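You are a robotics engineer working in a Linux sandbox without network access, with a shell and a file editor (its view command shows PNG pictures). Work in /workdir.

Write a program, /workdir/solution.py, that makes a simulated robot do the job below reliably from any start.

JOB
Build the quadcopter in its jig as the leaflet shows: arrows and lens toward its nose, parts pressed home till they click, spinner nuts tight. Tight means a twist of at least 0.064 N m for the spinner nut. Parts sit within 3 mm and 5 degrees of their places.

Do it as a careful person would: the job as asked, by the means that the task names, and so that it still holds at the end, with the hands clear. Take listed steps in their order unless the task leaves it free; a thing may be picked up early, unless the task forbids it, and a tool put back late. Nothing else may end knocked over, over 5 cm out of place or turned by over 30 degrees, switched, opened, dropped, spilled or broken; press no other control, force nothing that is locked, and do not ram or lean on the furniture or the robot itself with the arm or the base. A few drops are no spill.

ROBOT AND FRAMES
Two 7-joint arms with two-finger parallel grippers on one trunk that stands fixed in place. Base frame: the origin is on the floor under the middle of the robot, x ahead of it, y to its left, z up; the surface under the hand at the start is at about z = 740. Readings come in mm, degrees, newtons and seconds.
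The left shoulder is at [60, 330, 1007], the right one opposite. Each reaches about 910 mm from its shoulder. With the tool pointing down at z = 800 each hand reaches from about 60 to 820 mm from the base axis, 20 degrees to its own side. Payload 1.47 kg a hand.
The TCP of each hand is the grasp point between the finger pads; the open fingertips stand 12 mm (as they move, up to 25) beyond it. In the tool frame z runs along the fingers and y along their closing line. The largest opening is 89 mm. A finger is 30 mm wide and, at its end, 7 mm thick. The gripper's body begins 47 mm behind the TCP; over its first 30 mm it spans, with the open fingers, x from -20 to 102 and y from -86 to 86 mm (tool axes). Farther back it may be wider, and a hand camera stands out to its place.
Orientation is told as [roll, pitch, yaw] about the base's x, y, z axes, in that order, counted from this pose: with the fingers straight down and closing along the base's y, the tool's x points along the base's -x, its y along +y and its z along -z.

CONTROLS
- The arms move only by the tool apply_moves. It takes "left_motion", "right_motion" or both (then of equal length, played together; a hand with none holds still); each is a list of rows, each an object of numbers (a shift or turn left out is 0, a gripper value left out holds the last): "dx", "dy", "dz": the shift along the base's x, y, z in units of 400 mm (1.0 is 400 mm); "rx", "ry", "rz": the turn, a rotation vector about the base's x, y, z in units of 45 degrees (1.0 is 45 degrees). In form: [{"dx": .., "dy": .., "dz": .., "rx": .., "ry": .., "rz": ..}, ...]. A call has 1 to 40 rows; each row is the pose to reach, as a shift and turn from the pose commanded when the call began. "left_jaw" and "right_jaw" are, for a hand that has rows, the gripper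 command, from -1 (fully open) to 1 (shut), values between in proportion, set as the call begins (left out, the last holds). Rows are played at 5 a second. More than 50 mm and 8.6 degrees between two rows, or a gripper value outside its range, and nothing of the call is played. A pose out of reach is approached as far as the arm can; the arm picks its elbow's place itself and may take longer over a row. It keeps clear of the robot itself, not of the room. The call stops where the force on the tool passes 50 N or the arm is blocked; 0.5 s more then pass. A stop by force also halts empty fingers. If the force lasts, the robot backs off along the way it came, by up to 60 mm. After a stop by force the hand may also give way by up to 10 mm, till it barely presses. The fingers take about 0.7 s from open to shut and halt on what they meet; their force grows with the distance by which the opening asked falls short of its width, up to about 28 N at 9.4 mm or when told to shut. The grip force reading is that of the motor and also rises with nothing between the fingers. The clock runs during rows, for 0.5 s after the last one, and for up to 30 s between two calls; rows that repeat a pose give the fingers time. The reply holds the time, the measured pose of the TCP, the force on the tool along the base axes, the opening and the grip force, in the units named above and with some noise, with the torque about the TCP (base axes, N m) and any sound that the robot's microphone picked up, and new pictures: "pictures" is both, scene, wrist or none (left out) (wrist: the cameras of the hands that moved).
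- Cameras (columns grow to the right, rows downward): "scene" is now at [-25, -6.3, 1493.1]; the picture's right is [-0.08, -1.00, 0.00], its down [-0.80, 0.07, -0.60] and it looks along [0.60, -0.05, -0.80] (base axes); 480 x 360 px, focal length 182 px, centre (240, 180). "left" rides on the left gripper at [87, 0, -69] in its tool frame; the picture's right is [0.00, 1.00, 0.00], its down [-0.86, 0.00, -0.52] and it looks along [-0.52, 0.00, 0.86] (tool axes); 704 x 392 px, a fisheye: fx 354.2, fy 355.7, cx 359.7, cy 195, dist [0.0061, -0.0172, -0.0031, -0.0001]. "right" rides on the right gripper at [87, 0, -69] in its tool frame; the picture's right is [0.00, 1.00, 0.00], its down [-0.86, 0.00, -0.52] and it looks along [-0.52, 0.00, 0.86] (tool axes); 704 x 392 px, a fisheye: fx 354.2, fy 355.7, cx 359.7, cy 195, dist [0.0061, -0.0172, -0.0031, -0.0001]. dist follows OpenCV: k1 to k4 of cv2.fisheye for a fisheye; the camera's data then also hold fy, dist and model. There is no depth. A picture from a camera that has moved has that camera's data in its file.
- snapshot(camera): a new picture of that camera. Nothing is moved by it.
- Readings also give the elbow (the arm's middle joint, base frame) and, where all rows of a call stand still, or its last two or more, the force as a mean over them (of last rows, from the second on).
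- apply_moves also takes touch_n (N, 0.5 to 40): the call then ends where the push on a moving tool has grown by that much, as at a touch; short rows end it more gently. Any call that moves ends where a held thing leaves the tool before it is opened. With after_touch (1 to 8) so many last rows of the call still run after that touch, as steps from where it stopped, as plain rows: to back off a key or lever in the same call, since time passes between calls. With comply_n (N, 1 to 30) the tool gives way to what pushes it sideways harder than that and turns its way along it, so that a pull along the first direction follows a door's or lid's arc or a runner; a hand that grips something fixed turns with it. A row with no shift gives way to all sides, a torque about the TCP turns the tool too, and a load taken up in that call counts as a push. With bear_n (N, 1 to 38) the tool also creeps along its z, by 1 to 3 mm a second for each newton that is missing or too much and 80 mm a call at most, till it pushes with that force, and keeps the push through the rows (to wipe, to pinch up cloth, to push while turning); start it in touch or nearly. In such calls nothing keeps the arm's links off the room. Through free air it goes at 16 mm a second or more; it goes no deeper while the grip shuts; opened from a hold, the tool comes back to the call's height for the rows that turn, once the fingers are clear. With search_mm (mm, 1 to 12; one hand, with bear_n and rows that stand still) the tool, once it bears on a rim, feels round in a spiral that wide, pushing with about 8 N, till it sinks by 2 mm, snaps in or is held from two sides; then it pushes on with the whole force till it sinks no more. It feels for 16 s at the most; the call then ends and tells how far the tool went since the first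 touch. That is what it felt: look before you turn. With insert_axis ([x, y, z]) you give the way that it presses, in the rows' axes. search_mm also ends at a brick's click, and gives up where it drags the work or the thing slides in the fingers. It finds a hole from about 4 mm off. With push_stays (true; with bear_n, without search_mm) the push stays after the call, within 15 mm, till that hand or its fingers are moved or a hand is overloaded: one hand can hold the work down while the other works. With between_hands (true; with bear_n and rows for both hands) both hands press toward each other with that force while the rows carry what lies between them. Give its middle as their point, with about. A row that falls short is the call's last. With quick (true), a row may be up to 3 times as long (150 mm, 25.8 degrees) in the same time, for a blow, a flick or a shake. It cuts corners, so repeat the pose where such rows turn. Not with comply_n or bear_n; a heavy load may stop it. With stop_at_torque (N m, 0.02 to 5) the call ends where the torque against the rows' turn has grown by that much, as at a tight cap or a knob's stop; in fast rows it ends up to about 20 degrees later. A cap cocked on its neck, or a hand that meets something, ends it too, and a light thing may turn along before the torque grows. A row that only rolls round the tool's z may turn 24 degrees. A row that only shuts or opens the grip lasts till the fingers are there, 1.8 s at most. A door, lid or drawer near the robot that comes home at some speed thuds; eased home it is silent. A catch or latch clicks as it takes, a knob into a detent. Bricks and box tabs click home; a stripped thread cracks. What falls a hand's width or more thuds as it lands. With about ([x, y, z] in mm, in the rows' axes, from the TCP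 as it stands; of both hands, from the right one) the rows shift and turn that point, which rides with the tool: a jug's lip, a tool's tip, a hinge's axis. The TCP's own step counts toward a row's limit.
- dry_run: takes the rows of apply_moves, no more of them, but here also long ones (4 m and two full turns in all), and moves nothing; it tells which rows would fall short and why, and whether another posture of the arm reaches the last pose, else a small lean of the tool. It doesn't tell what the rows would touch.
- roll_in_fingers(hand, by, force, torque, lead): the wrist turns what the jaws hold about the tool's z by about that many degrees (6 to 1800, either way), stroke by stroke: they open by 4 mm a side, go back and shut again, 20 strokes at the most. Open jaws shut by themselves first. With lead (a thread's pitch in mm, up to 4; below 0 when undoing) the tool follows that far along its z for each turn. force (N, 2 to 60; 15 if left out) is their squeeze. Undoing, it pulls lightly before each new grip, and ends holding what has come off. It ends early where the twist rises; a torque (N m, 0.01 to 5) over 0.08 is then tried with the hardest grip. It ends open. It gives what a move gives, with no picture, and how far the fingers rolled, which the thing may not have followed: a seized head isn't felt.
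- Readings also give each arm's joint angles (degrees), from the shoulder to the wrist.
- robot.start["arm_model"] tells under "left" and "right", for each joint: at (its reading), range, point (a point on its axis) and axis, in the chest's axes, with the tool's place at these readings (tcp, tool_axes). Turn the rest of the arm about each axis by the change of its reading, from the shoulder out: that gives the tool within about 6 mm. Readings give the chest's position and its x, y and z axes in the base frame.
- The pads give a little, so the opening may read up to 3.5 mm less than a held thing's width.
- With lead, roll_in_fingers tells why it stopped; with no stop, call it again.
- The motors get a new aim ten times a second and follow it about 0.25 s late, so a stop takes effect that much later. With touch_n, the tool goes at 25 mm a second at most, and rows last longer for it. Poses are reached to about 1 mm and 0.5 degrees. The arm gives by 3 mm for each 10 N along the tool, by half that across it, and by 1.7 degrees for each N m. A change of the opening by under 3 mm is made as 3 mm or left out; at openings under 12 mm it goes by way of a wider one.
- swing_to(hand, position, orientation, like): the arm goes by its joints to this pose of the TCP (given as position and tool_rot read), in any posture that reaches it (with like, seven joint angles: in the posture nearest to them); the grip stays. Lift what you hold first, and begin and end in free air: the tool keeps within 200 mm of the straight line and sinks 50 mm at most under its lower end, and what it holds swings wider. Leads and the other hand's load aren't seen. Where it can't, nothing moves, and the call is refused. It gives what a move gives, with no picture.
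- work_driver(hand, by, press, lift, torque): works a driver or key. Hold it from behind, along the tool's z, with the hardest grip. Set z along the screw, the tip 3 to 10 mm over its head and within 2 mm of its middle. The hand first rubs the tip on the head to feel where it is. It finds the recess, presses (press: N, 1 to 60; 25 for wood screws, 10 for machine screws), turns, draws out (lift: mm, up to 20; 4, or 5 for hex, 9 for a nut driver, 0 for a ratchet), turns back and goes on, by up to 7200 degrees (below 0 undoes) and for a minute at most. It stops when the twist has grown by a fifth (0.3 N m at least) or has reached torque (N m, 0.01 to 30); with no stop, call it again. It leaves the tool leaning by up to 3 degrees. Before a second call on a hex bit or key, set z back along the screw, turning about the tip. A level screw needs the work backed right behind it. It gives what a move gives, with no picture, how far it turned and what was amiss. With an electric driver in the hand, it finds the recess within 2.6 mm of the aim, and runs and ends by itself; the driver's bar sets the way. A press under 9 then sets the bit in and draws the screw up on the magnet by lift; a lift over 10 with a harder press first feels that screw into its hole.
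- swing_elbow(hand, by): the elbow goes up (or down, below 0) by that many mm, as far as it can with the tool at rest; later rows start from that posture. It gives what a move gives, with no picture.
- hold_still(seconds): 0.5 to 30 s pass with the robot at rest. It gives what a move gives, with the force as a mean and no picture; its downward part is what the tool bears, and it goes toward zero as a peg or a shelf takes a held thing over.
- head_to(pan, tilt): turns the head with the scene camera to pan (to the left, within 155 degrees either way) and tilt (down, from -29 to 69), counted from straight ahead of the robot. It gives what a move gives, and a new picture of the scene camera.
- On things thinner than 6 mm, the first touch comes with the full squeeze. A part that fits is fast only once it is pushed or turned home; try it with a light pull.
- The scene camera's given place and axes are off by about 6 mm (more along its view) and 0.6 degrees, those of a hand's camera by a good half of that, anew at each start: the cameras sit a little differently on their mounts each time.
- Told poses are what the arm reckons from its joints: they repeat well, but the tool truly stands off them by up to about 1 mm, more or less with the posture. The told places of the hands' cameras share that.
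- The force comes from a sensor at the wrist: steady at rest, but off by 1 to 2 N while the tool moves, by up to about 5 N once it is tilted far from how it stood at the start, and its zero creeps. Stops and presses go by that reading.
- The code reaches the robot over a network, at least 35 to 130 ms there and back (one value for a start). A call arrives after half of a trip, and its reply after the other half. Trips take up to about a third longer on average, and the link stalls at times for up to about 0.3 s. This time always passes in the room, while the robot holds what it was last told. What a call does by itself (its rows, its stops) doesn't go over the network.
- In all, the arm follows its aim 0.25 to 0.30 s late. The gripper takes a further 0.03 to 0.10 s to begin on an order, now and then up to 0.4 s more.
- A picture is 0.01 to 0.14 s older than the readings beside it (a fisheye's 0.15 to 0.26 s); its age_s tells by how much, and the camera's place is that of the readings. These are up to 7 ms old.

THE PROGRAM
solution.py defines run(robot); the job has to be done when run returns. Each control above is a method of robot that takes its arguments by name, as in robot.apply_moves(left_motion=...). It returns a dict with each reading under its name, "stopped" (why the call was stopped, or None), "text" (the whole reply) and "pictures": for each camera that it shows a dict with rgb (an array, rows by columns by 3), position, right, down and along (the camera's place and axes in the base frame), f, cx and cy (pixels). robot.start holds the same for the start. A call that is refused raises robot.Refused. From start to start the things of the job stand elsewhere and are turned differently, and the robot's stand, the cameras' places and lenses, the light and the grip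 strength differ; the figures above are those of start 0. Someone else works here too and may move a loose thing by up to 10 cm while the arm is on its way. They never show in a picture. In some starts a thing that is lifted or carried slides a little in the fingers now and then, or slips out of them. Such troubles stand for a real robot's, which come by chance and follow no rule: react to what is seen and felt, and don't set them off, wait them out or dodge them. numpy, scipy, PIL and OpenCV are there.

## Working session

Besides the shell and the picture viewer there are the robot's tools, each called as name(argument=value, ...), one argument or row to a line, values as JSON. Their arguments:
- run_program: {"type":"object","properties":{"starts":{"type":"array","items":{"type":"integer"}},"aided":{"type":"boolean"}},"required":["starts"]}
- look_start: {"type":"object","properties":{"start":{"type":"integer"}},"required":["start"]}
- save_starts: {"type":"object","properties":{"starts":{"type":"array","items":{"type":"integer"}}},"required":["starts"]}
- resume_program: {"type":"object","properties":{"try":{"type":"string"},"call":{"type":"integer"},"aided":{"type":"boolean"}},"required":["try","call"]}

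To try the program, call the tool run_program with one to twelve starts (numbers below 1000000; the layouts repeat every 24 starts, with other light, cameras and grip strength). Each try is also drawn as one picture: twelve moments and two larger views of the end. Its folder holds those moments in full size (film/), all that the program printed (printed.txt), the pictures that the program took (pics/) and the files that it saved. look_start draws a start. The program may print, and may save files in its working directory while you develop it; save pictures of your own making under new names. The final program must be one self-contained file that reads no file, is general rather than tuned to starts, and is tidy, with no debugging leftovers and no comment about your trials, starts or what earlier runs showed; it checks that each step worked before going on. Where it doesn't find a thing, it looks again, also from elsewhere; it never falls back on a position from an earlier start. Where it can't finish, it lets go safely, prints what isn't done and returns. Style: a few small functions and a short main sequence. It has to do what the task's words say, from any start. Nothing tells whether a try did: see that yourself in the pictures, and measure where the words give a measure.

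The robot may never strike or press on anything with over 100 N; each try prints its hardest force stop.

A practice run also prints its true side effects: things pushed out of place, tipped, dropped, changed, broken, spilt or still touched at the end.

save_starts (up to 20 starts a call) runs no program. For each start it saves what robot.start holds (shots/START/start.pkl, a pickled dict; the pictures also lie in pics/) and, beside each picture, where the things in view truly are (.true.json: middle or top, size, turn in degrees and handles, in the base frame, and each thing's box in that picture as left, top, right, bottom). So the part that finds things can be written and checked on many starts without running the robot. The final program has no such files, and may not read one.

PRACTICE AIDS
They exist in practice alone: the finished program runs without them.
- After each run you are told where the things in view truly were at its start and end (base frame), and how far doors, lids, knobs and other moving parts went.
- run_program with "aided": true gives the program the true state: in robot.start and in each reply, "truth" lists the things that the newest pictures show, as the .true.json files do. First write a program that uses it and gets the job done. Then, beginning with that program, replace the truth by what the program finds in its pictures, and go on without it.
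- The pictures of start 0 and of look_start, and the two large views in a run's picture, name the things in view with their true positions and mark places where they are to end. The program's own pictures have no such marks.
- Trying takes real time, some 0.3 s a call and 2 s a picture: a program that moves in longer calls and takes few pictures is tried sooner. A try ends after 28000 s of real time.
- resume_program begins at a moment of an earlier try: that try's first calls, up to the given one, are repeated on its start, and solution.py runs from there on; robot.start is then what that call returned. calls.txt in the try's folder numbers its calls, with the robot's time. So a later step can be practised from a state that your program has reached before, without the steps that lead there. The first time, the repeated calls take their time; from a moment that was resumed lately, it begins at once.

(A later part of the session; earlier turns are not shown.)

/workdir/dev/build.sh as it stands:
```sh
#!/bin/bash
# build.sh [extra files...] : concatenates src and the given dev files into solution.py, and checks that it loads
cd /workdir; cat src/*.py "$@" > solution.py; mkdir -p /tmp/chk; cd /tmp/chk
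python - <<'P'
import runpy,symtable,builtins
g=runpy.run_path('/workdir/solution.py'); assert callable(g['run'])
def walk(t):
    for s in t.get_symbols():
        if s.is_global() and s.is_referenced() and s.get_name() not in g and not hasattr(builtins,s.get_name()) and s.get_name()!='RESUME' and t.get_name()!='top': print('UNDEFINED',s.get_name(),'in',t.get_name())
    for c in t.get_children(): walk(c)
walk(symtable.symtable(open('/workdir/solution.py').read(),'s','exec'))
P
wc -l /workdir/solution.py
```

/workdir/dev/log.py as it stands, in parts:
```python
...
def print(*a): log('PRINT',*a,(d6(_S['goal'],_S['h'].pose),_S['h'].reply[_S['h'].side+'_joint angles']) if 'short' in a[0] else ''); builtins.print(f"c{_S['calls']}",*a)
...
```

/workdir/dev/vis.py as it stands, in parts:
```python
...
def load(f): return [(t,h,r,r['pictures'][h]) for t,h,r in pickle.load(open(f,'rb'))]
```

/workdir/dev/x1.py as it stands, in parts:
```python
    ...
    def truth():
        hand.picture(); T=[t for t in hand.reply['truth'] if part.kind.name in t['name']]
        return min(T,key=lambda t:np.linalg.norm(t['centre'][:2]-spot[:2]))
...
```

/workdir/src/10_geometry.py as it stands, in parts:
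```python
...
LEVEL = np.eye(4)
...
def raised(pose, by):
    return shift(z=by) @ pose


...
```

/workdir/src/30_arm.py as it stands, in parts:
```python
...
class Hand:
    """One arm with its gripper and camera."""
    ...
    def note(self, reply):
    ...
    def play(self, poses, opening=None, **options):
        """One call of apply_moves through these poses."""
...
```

```bash
cd /workdir; dev/lg 048_start124 672 715 220; echo ----; dev/lg 048_start128 525 570 220; echo ---; dev/lg 048_start137 880 925 220
```

```text
c672] feel False [410.6 -2.6 790.4] F[-0.6 -0.4 -0.2] w15.2
c675] frame [-0.2 -1.3 0 0 0 0 ]
c680] feel True [548.6 -7 829.5] F[-0.4 -0.4 0.4] w15.2
c682] press ([12], np.float64(-0.3)) {'search_mm': 4} False (12, np.float64(-0.6)) [540 -5 820.7] F[-0.6 -0.4 0.6] w15.2
c689] feel True [410.4 -3 764.8] F[-0.8 -0.3 0.4] w15.2
c690] withdraw; from aim [-137.8 4.4 -68.7]
c692] set True nut@[409.5 -2.9 749.3] tilt0 0.96 rival 0.99 truth[410 -3 750] yaw-94.0 tilt0
c692] PRINT Trying the nut again: it did not go into its seat 
c692] INSTALL nut@[409.5 -2.9 749.3] tilt0 seat [66 -74 59.5] call 690
c692] move fit nut@[409.5 -2.9 749.3] tilt0 left lean 0>0 w16 cost0.7 end [548.5 -6 799.5] tilt0 tip [0 0 1]
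c695] sight [-0.1 -0.2 0 0 0 3.9] 0.96 nut@[409.4 -3 749.3] tilt0 truth[410 -3 750] yaw-94.0 tilt0
c700] feel False [409.7 -3 766 ] F[-0.6 -0.5 0.1] w25.2
c701] close True 15.6 [409.7 -3 766.5] F[-0.3 -0.5 0.8] w15.2
c702] feel False [409.4 -2.4 791.3] F[-0.7 -0.3 -0.1] w15.2
c705] frame [-0.9 -0.8 0 0 0 0.3]
c707] feel True [547.7 -7 830.3] F[-0.6 -0.3 0.3] w15.2
c708] STOP left it sank and bears again, or is held from two sides; the comm [549.5 -5.1 825.3] [-0.6 -0.9 1.2] 15.2
c709] press ([12], np.float64(-0.1)) {'search_mm': 4} False (12, np.float64(1.2)) [549.5 -5.1 825.3] F[0 -0.8 0.5] w15.2
c709] withdraw; from aim [2 2.1 -9.2]
c714] frame [1.1 0 0.1 0 0 -0.1]
----
c529] feel True [731.9 0.1 859.6] F[0.6 -0.3 -0.3] w15.5
c531] press ([12], np.float64(-0.2)) {'search_mm': 4} False (12, np.float64(6.9)) [730.4 3.4 855.3] F[3.2 -0.4 1.6] w15.5
c535] press ((16, 20, 24), np.float64(-0.2)) {} False (24, np.float64(24.0)) [731.1 8.1 852.9] F[2.2 0.6 2.2] w15.5
c541] feel True [392.4 -44.7 770.8] F[0.8 0.2 0.2] w15.5
c542] withdraw; from aim [-339.1 -44.5 -95.2]
c544] set True antenna@[379 -24.2 746.9] tilt86 0.76 rival 0.76 truth[379 -24 747] yaw-172.0 tilt86
c544] PRINT Trying the antenna again: it did not go into its seat 
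c544] INSTALL antenna@[379 -24.2 746.9] tilt86 seat [-67.5 0 58.5] call 542
c544] move fit antenna@[379 -24.2 746.9] tilt86 left lean 26>60 w16 cost1.7 end [732.3 20.9 798.5] tilt0 tip [-0.1 0 44.2]
c551] sight [-0.2 0.4 0 0 0 0 ] 0.73 antenna@[378.8 -23.9 746.9] tilt86 truth[379 -24 747] yaw-172.0 tilt86
c556] feel False [392.8 -45.6 770.4] F[-0.4 -0.2 0.7] w25.6
c557] close True 16.0 [392.8 -45.6 770.3] F[-0.5 -0.2 0.9] w15.5
c558] feel False [392.2 -45.8 795.9] F[-0.3 -0.2 0.6] w15.5
c563] in hand [-0.8 0 0.4 0.1 1 0.3] 0.47 rival 0.46 [732.4 21.1 845 ] 
c563] frame [-0.6 0.6 0 0 0 0.2]
c565] feel True [731.7 42.1 860.4] F[-0.1 0.2 1.2] w15.5
c566] STOP left it sank and bears again, or is held from two sides; the comm [734.1 42.8 853 ] [0 -0.1 1.3] 15.5
c566] heard snap
c567] press ([12], np.float64(0.2)) {'search_mm': 4} True (12, np.float64(1.3)) [734.1 42.8 853 ] F[-1 0.2 2.3] w15.5
c567] withdraw; from aim [2.3 0.6 -13.2]
c569] INSTALL battery@[483.3 54.1 750.9] tilt0 seat [6 0 58.5] call 567
c569] move fit battery@[483.3 54.1 750.9] tilt0 left lean 0>0 w28 cost1.2 end [658.8 20.9 798.5] tilt0 tip [0 0 6]
---
c883] frame [1.2 0.9 0 0 0 -0.2]
c888] feel True [600.4 -102.8 830 ] F[0.3 -0.8 0.5] w15.5
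c890] press ([12], np.float64(0.3)) {'search_mm': 4} False (12, np.float64(8.1)) [606.6 -98.2 821.9] F[3.9 0.4 1 ] w15.2
c897] feel True [489.4 -137.5 766.4] F[0.4 -0.7 0.5] w15.2
c898] withdraw; from aim [-110.6 -34.4 -67.6]
c900] set True nut@[491.6 -144.7 749.3] tilt0 0.88 rival 0.89 truth[492 -144 750] yaw83.0 tilt0
c900] PRINT Trying the nut again: it did not go into its seat 
c900] INSTALL nut@[491.6 -144.7 749.3] tilt0 seat [66 74 59.5] call 898
c900] move fit nut@[491.6 -144.7 749.3] tilt0 left lean 0>0 w16 cost0.6 end [599.1 -104.2 799.5] tilt0 tip [0 0 1]
c903] sight [0.1 0 0 0 0 -6.4] 0.80 nut@[491.6 -144.7 749.3] tilt0 truth[492 -144 750] yaw83.0 tilt0
c908] feel False [491.1 -144.4 766.3] F[0.4 -0.8 0.4] w25.1
c909] close True 15.6 [491.1 -144.4 766.4] F[0.4 -0.9 0.3] w15.2
c910] feel False [491.1 -144.6 791.6] F[0.4 -0.6 0.1] w15.2
c914] frame [0.6 0.9 0 0 0 -0.2]
c919] feel True [600 -102.5 830.4] F[0.4 -0.5 0.7] w15.2
c920] STOP left it sank and bears again, or is held from two sides; the comm [598.9 -105.2 824.8] [-1.1 1.5 1.2] 15.2
c921] press ([12], np.float64(0.0)) {'search_mm': 4} False (12, np.float64(1.2)) [598.8 -104.9 824.8] F[-0.8 -0.5 2.6] w15.2
c921] withdraw; from aim [-0.8 -2.2 -9.6]
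```

```bash
cd /workdir; dev/lg 048_start135 362 400 220; echo ----; dev/lg 048_start142 70 110 220; echo; grep -h heard runs/048*/log.txt | sed 's/.*heard//' | sed 's/[0-9.]*//g' | sort | uniq -c; grep -h wring runs/048*/log.txt | awk '{print $4,$5}' | sort | uniq -c; grep -h END runs/048*/log.txt
```

```text
c362] INSTALL camera@[672.5 73.7 750.4] tilt0 seat [50 0 28] call 360
c362] move fit camera@[672.5 73.7 750.4] tilt0 left lean 0>0 w19 cost1.7 end [565 -79.7 768 ] tilt0 tip [5 0 6.5]
c370] sight [0.2 0.2 0 0 0 0 ] 0.56 camera@[672.6 73.9 750.4] tilt0 truth[672 74 750] yaw35.0 tilt0
c375] feel False [672.9 74 772.2] F[-0.1 0 0.4] w28.8
c376] close False 18.8 [672.5 73 772.3] F[0 0.1 0.5] w0.0
c376] withdraw; from aim [-0.6 -0.2 -29.5]
c378] PRINT Trying the camera again: the fingers did not get hold of it 
c387] examine True camera@[747.5 37.6 750.4] tilt0 0.55 truth[747 37 750] yaw41.0 tilt0
c387] INSTALL camera@[747.5 37.6 750.4] tilt0 seat [50 0 28] call 385
c387] move fit camera@[747.5 37.6 750.4] tilt0 left lean 10>10 w19 cost3.5 end [565 -79.7 768 ] tilt0 tip [4.6 0 13.3]
c390] sight [-0.2 0 0 0 0 -0.2] 0.50 camera@[747.3 37.6 750.4] tilt0 truth[747 37 750] yaw41.0 tilt0
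c395] feel False [744.2 40.8 778.8] F[0 0.2 0.5] w28.4
c396] close True 18.8 [744.2 40.8 779.1] F[0.1 0.2 1 ] w19.1
c397] feel False [744.2 40.9 803.8] F[-0.1 0.1 0.2] w19.1
----
c73] examine True camera@[686.8 217.2 750.4] tilt0 0.57 truth[687 216 750] yaw134.0 tilt0
c73] examine True puck@[759.6 176.7 748 ] tilt0 0.68 
c73] examine True nut@[397.2 -119 747.8] tilt90 0.82 truth[397 -119 748] yaw-2.0 tilt90
c75] examine True nut@[748.2 55.3 747.8] tilt90 0.86 truth[748 55 748] yaw29.0 tilt90
c75] examine True nut@[428.4 -80.2 747.8] tilt90 0.67 truth[748 55 748] yaw29.0 tilt90
c75] examine True nut@[807.2 -224.8 747.8] tilt90 0.66 truth[807 -226 748] yaw104.0 tilt90
c75] move set_down nut@[748.2 55.3 747.8] tilt90 left lean 20>20 w16 cost1.5 end [429 194.3 747.8] tilt90 tip [2 0 12.1]
c78] sight [-0.1 0.6 0 0 0 -0.3] 0.72 nut@[748.2 55.8 747.8] tilt90 truth[748 55 748] yaw29.0 tilt90
c83] feel False [743.3 53 769.2] F[-0.2 -0.3 -0.1] w25.5
c84] close False 15.6 [743.2 52 769.1] F[0 -0.4 0.1] w0.0
c84] withdraw; from aim [8.9 4.6 -28.6]
c86] PRINT Trying the nut again: the fingers did not get hold of it 
c95] examine True nut@[765.2 149.2 747.8] tilt90 0.90 truth[765 148 748] yaw157.0 tilt90
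c95] move set_down nut@[765.2 149.2 747.8] tilt90 left lean 10>0 w16 cost1.9 end [471 334.3 747.8] tilt90 tip [3 0 1]
c98] sight [0 0.2 0 0 0 -0.2] 1.08 nut@[765.2 149.4 747.8] tilt90 truth[765 148 748] yaw157.0 tilt90
c103] feel False [758.2 142.8 769.2] F[-0.4 -0.4 0.2] w25.5
c104] close True 15.6 [758.3 142.8 769.3] F[-0.3 -0.5 0.2] w15.7
c105] feel False [758.6 142.9 794.4] F[0 -0.2 -0.1] w15.7
c110] feel True [469.9 334.7 769.9] F[-0.6 -0.7 0.4] w15.7

      1  pop
     88  snap
     27 0.03 1
      2 0.04 1
      3 0.05 1
      1 0.06 1
      1 0.07 1
      3 0.08 1
      1 0.09 1
      7 0.10 1
      7 0.11 1
      2 0.12 1
      1 0.13 11
      1 0.14 1
      3 0.14 11
      2 0.15 1
      4 0.15 11
      1 0.16 1
      9 0.16 11
      6 0.17 11
      1 0.18 1
      8 0.18 11
      1 0.21 11
[2187s c1147] END real 2839 cpu 277 pics 118 MB 443
[2171s c1131] END real 2811 cpu 252 pics 115 MB 425
[2072s c1087] END real 2768 cpu 235 pics 110 MB 562
[2358s c1271] END real 2952 cpu 263 pics 127 MB 446
[2288s c1149] END real 2946 cpu 269 pics 115 MB 502
[2508s c1330] END real 3054 cpu 281 pics 134 MB 466
[2142s c1141] END real 2770 cpu 237 pics 114 MB 446
[2241s c1152] END real 2902 cpu 247 pics 111 MB 470
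```

```bash
cd /workdir; grep -n "pop" runs/04[5-8]*/log.txt; f=$(grep -l "heard.*pop" runs/048*/log.txt); grep -B14 -A14 "heard.*pop" $f | cut -c1-220
```

```text
runs/046_start79/log.txt:195:[935s c485]   heard pop
runs/046_start81/log.txt:282:[1509s c748]   heard pop
runs/046_start83/log.txt:210:[985s c530]   heard pop
runs/048_start135/log.txt:200:[974s c456]   heard pop
[925s c430]   feel False [627.4 -79.4 812.3] F[-1.3 -0.6  2.8] w50.0
[929s c432]   heard snap
[932s c433]   press ((16, 20, 24), np.float64(0.0)) {} True (20, np.float64(19.2)) [625.9 -79.8 811.5] F[1.4 0.4 1.5] w50.0
[932s c433]   withdraw; from aim [ -1.3  -0.5 -11.9]
[935s c435] INSTALL puck@[ 554.9 -380.9  748. ] tilt0 seat [-42.    0.   58.5] call 433
[935s c435]  move fit puck@[ 554.9 -380.9  748. ] tilt0 right lean 0>0 w22 cost0.9 end [657.  -79.7 798.5] tilt0 tip [0. 0. 5.]
[941s c438]   sight [-0.1  0.1 -0.  -0.  -0.  -1.7] 0.72 puck@[ 554.8 -380.9  747.9] tilt0 
[950s c443]   feel False [ 554.8 -380.9  769.9] F[-0.1 -0.5  0.2] w31.7
[951s c444]   close True 22.0 [ 554.7 -380.9  769.9] F[-0.1 -0.4  0.3] w22.0
[953s c445]   feel False [ 554.3 -381.1  795.1] F[-0.3 -0.5  0.2] w22.0
[962s c449]   in hand [ 0.3  0.4  0.   0.   0.2 -0. ] 0.41 rival 0.28 [657.9 -79.8 822.6] 
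[962s c449]   frame [-0.2 -0.5 -0.1  0.   0.   0.1]
[967s c453]   feel True [656.9 -79.9 830.8] F[ 0.1 -0.3  0.3] w22.0
[972s c455]   heard snap
[974s c456]   heard pop
[974s c456]   press ((16, 20, 24), np.float64(0.2)) {} True (20, np.float64(20.8)) [655.3 -80.2 829.2] F[ 2.3 -0.2  2.1] w22.0
[974s c456]   withdraw; from aim [-1.3 -0.4 -7.6]
[977s c458] INSTALL antenna@[ 843.  -412.9  746.9] tilt86 seat [-67.5   0.   58.5] call 456
[977s c458]  move set_down antenna@[ 843.  -412.9  746.9] tilt86 right lean 40>40 w18 cost6.7 end [431.7  14.5 744.9] tilt86 tip [-4.5 -4.9 17.2]
[988s c463]   sight [-0.  -0.2 -0.  -0.   0.   0.1] 0.69 antenna@[ 842.9 -413.1  746.9] tilt86 
[996s c468]   feel False [ 830.6 -436.8  768.9] F[-1.  -1.4  1.8] w27.7
[998s c469]   close True 18.0 [ 830.6 -436.4  768.9] F[-0.9  0.   2.5] w10.1
[1000s c470]   feel False [ 830.3 -437.   792.2] F[-0.6 -0.7  0. ] w10.1
[1013s c476]   feel True [427.8  13.7 769.2] F[0.2 0.1 0.7] w10.1
[1014s c477]   withdraw; from aim [-388.1  462.7  -23.6]
[1017s c479]   set False antenna@[407.   29.6 746.9] tilt86 0.11 rival 0.74 
[1036s c490]   examine True antenna@[414.6  37.6 746.9] tilt86 0.77 
[1036s c490] INSTALL antenna@[414.6  37.6 746.9] tilt86 seat [-67.5   0.   58.5] call 488
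[1036s c490]  move fit antenna@[414.6  37.6 746.9] tilt86 right lean 26>60 w16 cost1.8 end [682.5 -79.7 798.5] tilt0 tip [-0.1  0.  44.2]
```

```bash
cd /workdir; for r in 046_start79 046_start81 046_start83; do grep -B4 -A3 "heard.*pop" runs/$r/log.txt | cut -c1-200; echo; done; ls runs/048_start135; grep -n -i "pop" runs/048_start135/calls.txt | cut -c1-400; sed -n 452,458p runs/048_start135/calls.txt | cut -c1-500
```

```text
[920s c476]   in hand [-0.7 -0.6  0.  -0.   0.6 -0. ] 0.96 rival 0.61 [658.3 120.9 825.6] truth[659. 121. 826.] yaw-90.0 tilt0
[920s c476]   frame [-0.2  1.1  0.   0.   0.  -0.2]
[926s c481]   feel False [661.  120.5 830.4] F[-1.3 -1.1  2.9] w28.1
[933s c484]   heard snap
[935s c485]   heard pop
[935s c485]   press ((16, 20, 24), np.float64(-0.3)) {} True (24, np.float64(21.9)) [660.1 120.4 830.5] F[ 2.3 -1.1  1.8] w28.1
[935s c485]   withdraw; from aim [-1.5 -0.2 -7.4]
[938s c487] INSTALL pink propeller@[695.9 -74.9 750.2] tilt0 seat [66. 74. 48.] call 485

[1496s c740]   in hand [-0.9  0.1  0.   0.   0.3  0. ] 0.41 rival 0.13 [655.8  19.2 822.6] 
[1496s c740]   frame [-0.8 -0.4  0.1  0.  -0.   0.1]
[1503s c745]   feel True [657.2  19.4 831.5] F[ 0.4  0.1 -0.5] w21.9
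[1507s c747]   heard snap
[1509s c748]   heard pop
[1509s c748]   press ((16, 20, 24), np.float64(-0.4)) {} True (20, np.float64(20.4)) [655.3  18.4 829.7] F[3.2 1.7 1.7] w21.9
[1509s c748]   withdraw; from aim [-1.4 -1.  -7.6]
[1512s c750] INSTALL antenna@[466.2 239.9 746.9] tilt86 seat [-67.5   0.   58.5] call 748

[972s c523]   in hand [-0.8  0.4  0.   0.   0.3  0.1] 0.97 rival 0.60 [608.6  20.2 825.4] 
[972s c523]   frame [-0.  -0.2  0.3  0.   0.   0.1]
[976s c526]   feel True [612.   19.8 831.5] F[-1.2  1.  -1.3] w28.1
[983s c529]   heard snap
[985s c530]   heard pop
[985s c530]   press ((16, 20, 24), np.float64(-1.2)) {} True (23, np.float64(21.8)) [610.6  20.6 830. ] F[0.1 0.8 2. ] w28.1
[985s c530]   withdraw; from aim [-1.2  0.2 -7.8]
[988s c532] INSTALL green propeller@[ 510.1 -184.9  760.2] tilt0 seat [-66.  74.  48.] call 530

calls.txt
film
film.png
log.txt
pics
printed.txt
solution.py
state_1041.pkl
state_1064.pkl
state_114.pkl
state_133.pkl
state_154.pkl
state_173.pkl
state_199.pkl
state_218.pkl
state_247.pkl
state_276.pkl
state_295.pkl
state_313.pkl
state_338.pkl
state_360.pkl
state_385.pkl
state_406.pkl
state_433.pkl
state_456.pkl
state_488.pkl
state_515.pkl
state_544.pkl
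state_570.pkl
state_589.pkl
state_610.pkl
state_639.pkl
state_667.pkl
state_687.pkl
state_709.pkl
state_71.pkl
state_737.pkl
state_757.pkl
state_775.pkl
state_849.pkl
state_871.pkl
state_90.pkl
state_949.pkl
state_964.pkl
truth.pkl
views.pkl
452 969.2 s apply_moves
453 971.5 s apply_moves
454 973.9 s apply_moves
455 975.4 s apply_moves
456 976.9 s apply_moves
457 979.7 s apply_moves
458 981.7 s swing_to
```

```bash
cd /workdir; grep -h heard runs/*/log.txt | sed 's/.*heard//' | sort | uniq -c; grep -l "heard.*pop" runs/*/log.txt; grep -rn "pop" runs/*/printed.txt | head; python - <<'E'
import pickle
for r,n in (('046_start79','battery'),('046_start83','battery'),('046_start81','puck'),('048_start135','puck'),('048_start121','puck'),('048_start121','battery'),('046_start82','battery')):
    T=pickle.load(open(f'runs/{r}/truth.pkl','rb')); out=[]
    for c,t in T.items():
        for x in t or []:
            if n in x['name'] and 795<x['centre'][2]<815: out.append((c,x['centre'],x.get('tilt'))); last=x
    print(r,n,out[:2],out[-2:])
print(last)
E
```

```text
      9  : snap
      1  : snap, snap
      3  : thud
      7  pop
    475  snap
      5  thud
      1 : snap'] [598.2  44.6 800.7] F[-0.3 -0.3  1.7] w23.5
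runs/044_start60/log.txt
runs/044_start65/log.txt
runs/044_start69/log.txt
runs/046_start79/log.txt
runs/046_start81/log.txt
runs/046_start83/log.txt
runs/048_start135/log.txt
046_start79 battery [(495, [658.0, 121.0, 810.0], 0), (512, [658.0, 121.0, 810.0], 0)] [(1075, [659.0, 121.0, 810.0], 0), (1085, [659.0, 120.0, 810.0], 0)]
046_start83 battery [(539, [608.0, 21.0, 810.0], 0), (551, [608.0, 21.0, 810.0], 0)] [(876, [609.0, 20.0, 810.0], 0), (884, [609.0, 20.0, 810.0], 0)]
046_start81 puck [(796, [656.0, 20.0, 807.0], 0), (819, [656.0, 20.0, 807.0], 0)] [(1215, [657.0, 20.0, 807.0], 0), (1240, [657.0, 20.0, 807.0], 0)]
048_start135 puck [] []
048_start121 puck [(506, [707.0, -30.0, 806.0], 0), (551, [707.0, -30.0, 806.0], 0)] [(643, [707.0, -30.0, 806.0], 0), (659, [707.0, -30.0, 806.0], 0)]
048_start121 battery [(551, [659.0, -30.0, 809.0], 0), (578, [659.0, -30.0, 809.0], 0)] [(681, [659.0, -30.0, 809.0], 0), (1049, [659.0, -30.0, 809.0], 0)]
046_start82 battery [(527, [608.0, 20.0, 810.0], 0), (542, [609.0, 20.0, 809.0], 0)] [(1025, [609.0, 20.0, 809.0], 0), (1131, [609.0, 20.0, 809.0], 0)]
{'name': 'drone battery', 'centre': [609.0, 20.0, 809.0], 'size': [28.0, 58.0, 22.0], 'yaw': 89.0, 'tilt': 0, 'foot_top_z': [798.0, 820.0]}
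```

```bash
cd /workdir; for r in 044_start60 044_start65 044_start69; do grep -B7 -A2 "heard.*pop" runs/$r/log.txt | cut -c1-170 | grep -v "frame\|in hand"; echo; done; grep -B6 -A3 "snap, snap" runs/*/log.txt | cut -c1-200; python -c "
import json; d=json.load(open('start0/pics/000_scene.true.json')) if __import__('os').path.exists('start0/pics/000_scene.true.json') else json.load(open('shots/0/pics/000_scene.true.json')); print({k:(v if k!='things' else len(v)) for k,v in d.items()})"
```

```text
[512s c238]   sight [ 0.  -1.7 -0.   0.   0.   2. ] 0.81 motor@[390.6 -80.1 758. ] tilt0 truth[390. -81. 758.] yaw123.0 tilt0
[520s c243]   feel False [390.9 -80.2 772.8] F[-0.4  0.1 -0.8] w33.6
[522s c244]   close True 24.0 [391.  -80.2 772.8] F[-0.2  0.1 -0.5] w24.0
[536s c255]   feel True [680.  195.3 802.8] F[-1.   0.2 -0.8] w23.7
[540s c257]   heard snap
[543s c258]   heard pop
[543s c258]   press ((16, 20, 24), np.float64(-0.7)) {} True (19, np.float64(19.5)) [678.4 195.3 799.1] F[1.4 0.2 1.1] w23.7
[543s c258]   withdraw; from aim [ -1.8   0.7 -10.6]

[970s c517]   sight [-0.3 -0.5  0.  -0.   0.  -5.7] 0.58 puck@[ 470.1 -340.   748. ] tilt0 truth[ 470. -340.  748.] yaw-24.0 tilt0
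[977s c520]   feel False [ 472.2 -340.1  771.6] F[ 0.6 -0.2  1.1] w32.4
[979s c521]   close True 22.0 [ 472.3 -340.1  771.6] F[ 0.7 -0.2  1.1] w22.0
[992s c531]   feel True [704.3 -28.2 832.7] F[ 1.4 -0.2  0.8] w22.0
[999s c534]   heard snap
[1001s c535]   heard pop
[1001s c535]   press ((16, 20, 24), np.float64(0.9)) {} True (25, np.float64(25.2)) [705.1 -28.9 831.1] F[-0.7  0.   5.2] w22.0
[1001s c535]   withdraw; from aim [ 1.2 -1.2 -7.4]

[896s c485]   sight [ 0.3 -0.2 -0.  -0.  -0.  -0.6] 0.89 battery@[426.1 277.4 750.9] tilt0 truth[426. 278. 751.] yaw-1.0 tilt0
[905s c490]   feel False [426.  275.3 771.1] F[-0.1  1.1  1. ] w37.7
[907s c491]   close True 27.6 [425.9 275.3 771. ] F[-0.2  1.   0.7] w28.1
[919s c500]   feel False [610.9 120.  830.1] F[-0.7  1.6  2.5] w28.1
[926s c503]   heard snap
[928s c504]   heard pop
[928s c504]   press ((16, 20, 24), np.float64(-0.2)) {} True (24, np.float64(22.4)) [609.8 120.8 830.2] F[3.2 1.  1.3] w28.1
[928s c504]   withdraw; from aim [-1.   0.7 -7.2]

runs/022_start1/log.txt-[879s c494]   sight [ 1.5 -0.3 -0.   0.   0.  -0.5] 0.94 battery@[457.7   8.  750.9] tilt0 
runs/022_start1/log.txt-[888s c499]   feel False [458.    8.  770.7] F[-1.4 -1.4 -0.1] w38.1
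runs/022_start1/log.txt-[889s c500]   close True 27.6 [458.1   8.1 771.1] F[-1.1 -1.3  0.2] w28.0
runs/022_start1/log.txt-[897s c506]   in hand [ 0.7  0.1  0.1  0.1 -0.1 -0.2] 0.99 [659.5 -30.  825.9] 
runs/022_start1/log.txt-[897s c506]   frame [0.1 0.2 0.2 0.  0.  0.3]
runs/022_start1/log.txt-[903s c511]   feel False [658.4 -28.9 831.6] F[-2.3 -2.   2.4] w28.0
runs/022_start1/log.txt:[905s c512]   heard : snap, snap
runs/022_start1/log.txt-[907s c513]   press (22,) {} True [657.8 -30.1 829. ] F[-1.6 -2.   2.4] w28.0
runs/022_start1/log.txt-[907s c513]   withdraw; from aim [-0.2 -0.5 -8.4]
runs/022_start1/log.txt-[911s c516]   frame [-0.6  0.   0.1  0.   0.   0.1]
{'time_s': 0.0, 'things': 16}
```

View /workdir/runs/048_start121/film.png

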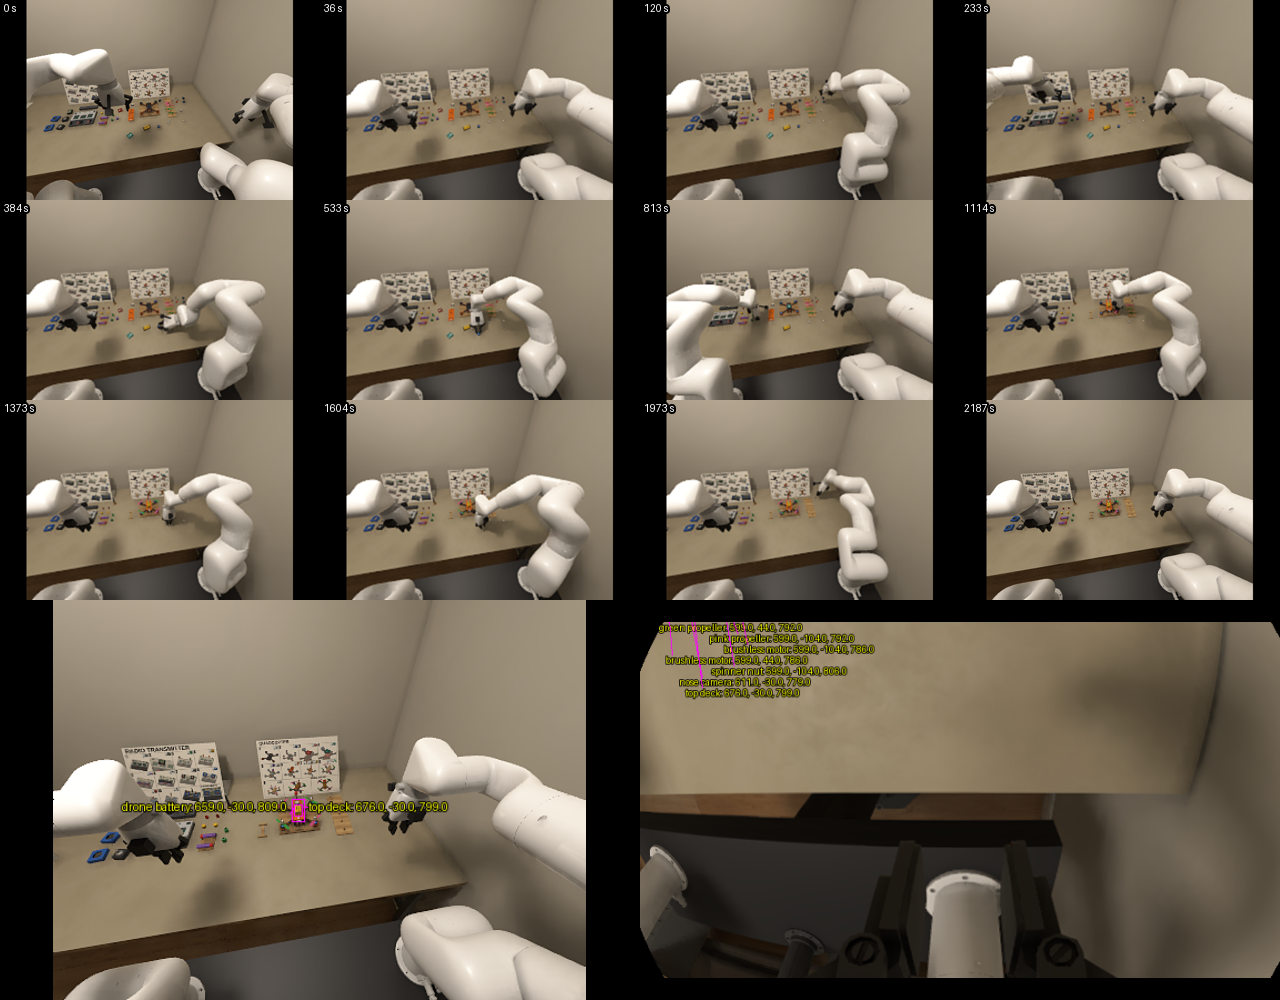

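```bash
cd /workdir; cat dev/res.sh; cat > dev/x5.py <<'E'

def run(robot):
    h=Hand.__new__(Hand); h.robot,h.side,h.aim,h.mount,h.offset,h.load,h.clicked=robot,'right',LEVEL,LEVEL,LEVEL,None,False; h.note(robot.start)
    F=open('out.txt','w')
    def say(tag): F.write(f"{tag} {h.pose[:3,3].round(2)} F{h.force} M{h.reply['right_moment']} {h.reply.get('heard') or ''}\n"); F.flush()
    F.write(robot.start['text']+'\n')
    bear=lambda f,n=8,**k: h.play([h.aim]*n,insert_axis=[0,0,-1],bear_n=f,**k)
    h.play([h.aim]*3); say('still')
    for k in range(4):
        bear(1,comply_n=1); say('ease A'); 
        if k==0: F.write(h.reply['text']+'\n')
        bear(16,comply_n=2); say(' 16'); bear(22,comply_n=2); say(' 22')
    for k in range(2):
        bear(1,1); say('ease short'); h.play([h.aim]*3); say('still')
        bear(16,comply_n=2); say(' 16'); bear(22,comply_n=2); say(' 22')
    for k in range(3):
        bear(1); say('ease nocomply')
        bear(16,comply_n=2); say(' 16'); bear(22,comply_n=2); say(' 22')
    for k in range(3):
        for f in 11,5,1: bear(f,comply_n=1); say(f'ease {f}')
        bear(16,comply_n=2); say(' 16'); bear(22,comply_n=2); say(' 22')
    for k in range(14):
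        h.play([raised(h.aim,0.8)]*3); say('up')
E
dev/build.sh dev/x5.py
```

```text
#!/bin/bash
# res.sh run call [python line] : builds a solution that resumes from that state
cd /workdir; python - "$1" "$2" "$3" <<'P' > /tmp/res.py
import sys,base64
d=open(f'runs/{sys.argv[1]}/state_{sys.argv[2]}.pkl','rb').read()
print("import base64\nRESUME='state_%s.pkl'\nopen(RESUME,'wb').write(base64.b64decode(%r))"%(sys.argv[2],base64.b64encode(d)))
print(sys.argv[3])
P
dev/build.sh dev/log.py /tmp/res.py
1872 /workdir/solution.py
```

resume_program(
  try="048_start135",
  call=453,
)

```text
start 135: the program ran to its end; ended at 1088 s after 59 calls; force stops 0; side effects: quad deck is still touched; quad gps is still touched; picture: runs/049_start135/film.png
truly, at the start (base frame, mm): green propeller middle [510.0, -286.0, 760.0], turned -93.0 degrees; pink propeller middle [594.0, -284.0, 750.0], turned -85.0 degrees; green propeller middle [545.0, -296.0, 750.0], turned -92.0 degrees; pink propeller middle [698.0, -275.0, 750.0], turned -83.0 degrees; speed controller middle [494.0, -123.0, 744.0], turned -124.0 degrees; brushless motor middle [346.0, -275.0, 752.0], turned 86.0 degrees; spinner nut middle [751.0, -180.0, 748.0], turned -122.0 degrees; brushless motor middle [681.0, -367.0, 752.0], turned 11.0 degrees; spinner nut middle [399.0, -272.0, 748.0], turned -20.0 degrees; brushless motor middle [391.0, -182.0, 752.0], turned 31.0 degrees; spinner nut middle [469.0, -182.0, 748.0], turned 143.0 degrees; brushless motor middle [637.0, -458.0, 752.0], turned 32.0 degrees; spinner nut middle [679.0, -519.0, 748.0], turned 17.0 degrees; flight controller middle [841.0, 103.0, 744.0], turned 107.0 degrees; nose camera middle [672.0, 74.0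, 750.0], turned 35.0 degrees; radio receiver middle [605.0, 168.0, 749.0], turned -86.0 degrees
truly, at the end (base frame, mm): green propeller middle [510.0, -286.0, 760.0], turned -93.0 degrees; pink propeller middle [594.0, -284.0, 750.0], turned -85.0 degrees; green propeller middle [545.0, -296.0, 750.0], turned -92.0 degrees; pink propeller middle [698.0, -275.0, 750.0], turned -83.0 degrees; speed controller middle [614.0, -79.0, 775.0], turned -90.0 degrees; brushless motor middle [549.0, -6.0, 786.0], turned 160.0 degrees; spinner nut middle [751.0, -180.0, 748.0], turned -122.0 degrees; brushless motor middle [681.0, -154.0, 786.0], turned 117.0 degrees; spinner nut middle [399.0, -272.0, 748.0], turned -20.0 degrees; brushless motor middle [549.0, -154.0, 786.0], turned 62.0 degrees; spinner nut middle [469.0, -182.0, 748.0], turned 143.0 degrees; brushless motor middle [681.0, -6.0, 786.0], turned -129.0 degrees; spinner nut middle [679.0, -519.0, 748.0], turned 17.0 degrees; flight controller middle [615.0, -80.0, 783.0], turned -90.0 degrees; nose camera middle [561.0, -80.0, 779.0], turned -90.0 degrees; radio receiver middle [664.0, -80.0, 777.0], turned -90.0 degrees
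```

```bash
cd /workdir; cat runs/049_start135/out.txt | cut -c1-420
```

```text
clock: 971.5
left_position: [349.2, 329.9, 1007.6]
left_tool_rot: [-0.1, 0.0, 180.0]
left_ft_force: [-0.1, -0.2, 0.4]
left_mean force: [-0.06, -0.23, 0.4]
left_moment: [0.04, -0.02, -0.01]
left_grip_width: 24.1
left_finger_force: 0.0
left_joint angles: [0.0, -37.5, 0.1, 143.1, 0.0, 74.5, 0.1]
left_elbow: [-77.0, 330.0, 1270.9]
right_position: [657.2, -79.1, 827.9]
right_tool_rot: [-0.2, 0.5, -179.7]
right_ft_force: [-2.5, -0.9, 20.8]
right_mean force: [-2.4, -0.97, 18.89]
right_moment: [-0.06, 0.12, -0.01]
right_grip_width: 22.0
right_finger_force: 27.8
right_joint angles: [23.0, 42.7, -0.4, 78.8, 0.3, 57.9, 22.3]
right_elbow: [278.9, -238.1, 1187.0]
right joints allow a turn about the tool's z of: [170.0, -220.0]
chest position: [-0.6, 0.0, 1006.9]
chest axes: [[1.0, 0.0, 0.0005], [0.0, 1.0, 0.0], [-0.0005, 0.0, 1.0]]
head pan, tilt: [-8.7, 53.2]
heard: snap
still [657.2 -79.1 827.9] F[-2.6 -0.8 20.7] M[-0.07, 0.1, -0.01] 
ease A [655.9 -79.9 829.3] F[ 2.7 -0.1  2.1] M[0.01, -0.05, 0.01] pop
clock: 975.2
left_position: [349.7, 329.9, 1007.4]
left_tool_rot: [-0.1, 0.0, 180.0]
left_ft_force: [0.0, -0.3, 0.4]
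left_mean force: [0.0, -0.31, 0.36]
left_moment: [0.06, -0.02, -0.01]
left_grip_width: 24.1
left_finger_force: 0.1
left_joint angles: [0.0, -37.5, 0.1, 143.1, 0.0, 74.5, 0.1]
left_elbow: [-77.0, 330.0, 1270.9]
right_position: [655.9, -79.9, 829.3]
right_tool_rot: [-0.3, 0.7, -179.7]
right_ft_force: [2.7, -0.1, 2.1]
right_mean force: [2.32, 0.48, 4.98]
right_moment: [0.01, -0.05, 0.01]
right_grip_width: 22.0
right_finger_force: 28.1
right_joint angles: [23.0, 42.0, -0.3, 79.8, 0.3, 57.5, 22.3]
right_elbow: [277.0, -238.0, 1189.0]
right joints allow a turn about the tool's z of: [170.0, -220.0]
chest position: [-0.1, 0.0, 1006.9]
chest axes: [[1.0, 0.0, 0.0], [0.0, 1.0, 0.0], [0.0, 0.0, 1.0]]
head pan, tilt: [-8.7, 53.2]
heard: pop
 16 [656.5 -79.5 828.2] F[-1.6 -1.  15.7] M[-0.12, 0.18, -0.01] snap
 22 [656.3 -79.6 828.1] F[-0.1 -0.5 21.6] M[-0.17, 0.19, -0.03] 
ease A [655.4 -80.4 829.7] F[ 1.1 -0.2 -0.2] M[0.03, -0.01, 0.01] pop
 16 [657.  -79.7 828.9] F[-2.3 -1.1 15.9] M[-0.05, 0.06, 0.0] 
 22 [656.9 -79.2 828.2] F[-1.8 -0.9 21.6] M[-0.16, 0.16, -0.04] snap
ease A [655.2 -80.2 829.3] F[ 2.4 -0.2  1.8] M[0.03, -0.05, 0.01] pop
 16 [656.2 -80.2 828.9] F[-0.3 -0.7 15.3] M[0.03, 0.02, -0.02] 
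 22 [656.1 -79.8 827.9] F[-1.1 -0.6 21.5] M[-0.1, 0.03, -0.06] snap
ease A [655.7 -79.7 829.5] F[-0.3 -0.2  0.8] M[0.02, -0.06, 0.01] pop
 16 [657.1 -79.8 828.8] F[-3.1 -1.6 16.5] M[0.03, 0.06, 0.0] 
 22 [656.7 -79.5 828.4] F[-1.5 -0.6 21.8] M[-0.29, 0.21, -0.02] snap
ease short [655.9 -80.  828.2] F[ 3.6  1.4 10.6] M[-0.18, 0.02, -0.03] 
still [655.9 -80.  828.2] F[ 3.4  1.4 10.9] M[-0.19, 0.01, -0.03] 
 16 [656.  -80.  828.2] F[-0.5 -0.7 15.8] M[-0.2, 0.11, -0.02] 
 22 [655.9 -80.  828.1] F[-1.3 -0.7 21.8] M[-0.27, 0.22, -0.02] 
ease short [655.8 -80.1 828.2] F[ 5.   2.  10.3] M[-0.19, 0.0, -0.05] 
still [655.8 -80.1 828.2] F[ 5.1  2.  10.2] M[-0.19, -0.01, -0.05] 
 16 [656.  -79.9 828.1] F[-0.3 -0.8 15.9] M[-0.07, 0.03, -0.02] 
 22 [655.9 -79.9 828.1] F[-1.5 -1.  22. ] M[-0.13, 0.16, -0.01] 
ease nocomply [655.1 -80.4 829.6] F[8.6 3.7 0.4] M[0.17, -0.21, 0.0] pop
 16 [656.5 -79.8 828.2] F[-0.2 -0.7 15.5] M[0.02, 0.03, -0.04] snap
 22 [656.5 -79.8 828.2] F[-1.3 -0.9 22. ] M[-0.01, 0.11, -0.05] 
ease nocomply [656.1 -79.9 828.7] F[10.3  4.2  0.9] M[0.13, -0.28, -0.05] 
 16 [657.5 -79.5 828.1] F[-0.4  0.1 15.5] M[0.05, -0.1, -0.01] 
 22 [657.5 -79.4 828. ] F[-2.7 -1.3 22.2] M[0.0, 0.02, 0.01] 
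ease nocomply [657.1 -79.6 828.2] F[9.8 4.1 1.4] M[0.12, -0.32, -0.04] 
 16 [657.9 -79.3 828. ] F[-1.7 -1.2 15.6] M[0.05, -0.15, -0.14] 
 22 [657.9 -79.3 828. ] F[-2.8 -1.1 21.9] M[-0.02, -0.03, -0.12] 
ease 11 [657.7 -79.3 828.1] F[-0.1 -0.1 10.5] M[0.1, -0.06, -0.04] 
ease 5 [657.4 -79.5 828.1] F[1.7 0.5 4.9] M[0.02, -0.06, -0.01] 
ease 1 [657.5 -79.5 828.1] F[-0.4 -0.3  0.5] M[0.06, -0.14, -0.02] 
 16 [658.1 -79.2 828.2] F[-3.4 -1.6 16.2] M[0.0, -0.05, -0.02] 
 22 [658.  -79.3 828.2] F[-1.6 -0.9 21.6] M[-0.03, 0.01, 0.0] 
ease 11 [657.2 -79.6 828.3] F[ 1.5  0.4 10.6] M[-0.05, -0.07, 0.01] 
ease 5 [657.1 -79.6 828.3] F[0.3 0.2 5.5] M[-0.02, -0.01, -0.01] 
ease 1 [657.1 -79.6 828.3] F[ 0.1 -0.3  0.8] M[0.01, -0.05, -0.01] 
 16 [658.  -79.3 828. ] F[-3.1 -1.5 16.2] M[0.0, -0.02, -0.01] 
 22 [657.8 -79.3 828. ] F[-1.8 -1.3 21.5] M[-0.03, 0.05, 0.0] 
ease 11 [657.5 -79.5 828.1] F[-0.4 -0.4 11.9] M[-0.06, 0.0, 0.0] 
ease 5 [657.  -79.9 828.1] F[-1.6 -0.6  6.6] M[-0.02, 0.03, -0.02] 
ease 1 [657.  -80.  828.1] F[ 0.  -0.4  2.7] M[-0.13, 0.01, 0.0] 
 16 [657.5 -79.5 828.2] F[-1.8 -1.6 15.8] M[-0.18, 0.07, -0.02] 
 22 [657.4 -79.6 828.1] F[-1.4 -0.3 21.3] M[-0.19, 0.1, -0.06] 
up [657.4 -79.6 828.1] F[-0.5  0.1 19.7] M[-0.17, 0.06, -0.07] 
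up [657.4 -79.6 828.1] F[-0.4  0.1 19.7] M[-0.18, 0.07, -0.06] 
up [657.4 -79.6 828.1] F[ 0.2  0.5 18.2] M[-0.18, 0.02, -0.07] 
up [657.4 -79.6 828.1] F[ 1.1  0.7 16.6] M[-0.13, -0.01, -0.07] 
up [657.4 -79.6 828.2] F[ 1.9  1.2 15.2] M[-0.16, -0.02, -0.07] 
up [657.3 -79.7 828.2] F[ 2.8  1.4 13.8] M[-0.12, -0.04, -0.06] 
up [657.3 -79.7 828.2] F[ 2.6  1.4 13.8] M[-0.13, -0.06, -0.06] 
up [657.3 -79.7 828.2] F[ 2.6  0.5 12.7] M[-0.1, -0.08, -0.03] 
up [657.2 -79.7 828.2] F[ 3.3  0.7 11.3] M[-0.09, -0.1, -0.03] 
up [657.  -79.6 828.1] F[ 3.3  0.8 10.2] M[-0.08, -0.12, 0.0] 
up [656.9 -79.7 828.1] F[4.6 1.3 8.4] M[-0.08, -0.15, -0.05] 
up [656.9 -79.7 828.1] F[4.6 1.4 8.5] M[-0.08, -0.14, -0.05] 
up [656.9 -79.7 828.1] F[5.9 2.  6.8] M[-0.08, -0.16, -0.04] 
up [656.8 -79.7 828.1] F[6.7 2.3 5.3] M[-0.06, -0.19, -0.05] 
```

```bash
cd /workdir; for f in runs/0[0-3]*/log.txt; do awk -v f=$f '/INSTALL/{on=($0 ~ /speed/)} on && /press|heard|push home/{print f, $0}' $f; done | cut -c1-170 | head -40; ls v | head -80
```

```text
runs/020_start1/log.txt [559s c293]   press (10,) {} False [661.7 -29.3 797.3] F[ 0.7 -0.4 -0.1] w40.0
runs/033_start0/log.txt [678s c349]   press ((20,), np.float64(-0.5)) {} False (20, np.float64(18.4)) [613.6 -30.2 795.5] F[ 2.1 -1.3  2. ] w40.0
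runs/033_start3/log.txt [679s c320]   press ((20,), np.float64(-1.1)) {} False (19, np.float64(18.8)) [611.5 120.6 797.7] F[1.9 0.3 0.6] w40.1
runs/033_start4/log.txt [576s c294]   press ((20,), np.float64(-0.2)) {} False (20, np.float64(19.7)) [612.9 -79.4 795.7] F[-0.3 -0.3  2.5] w40.0
runs/034_start0/log.txt [683s c341]   press ((20,), np.float64(-0.6)) {} False (19, np.float64(18.3)) [612.7 -29.2 795.7] F[-0.3 -0.3  2.7] w40.0
runs/034_start3/log.txt [661s c332]   press ((20,), np.float64(-1.0)) {} False (19, np.float64(18.4)) [611.8 121.  796.8] F[-0.4  1.   1.7] w40.1
a.png
b.png
scene0.png
scene1.png
```

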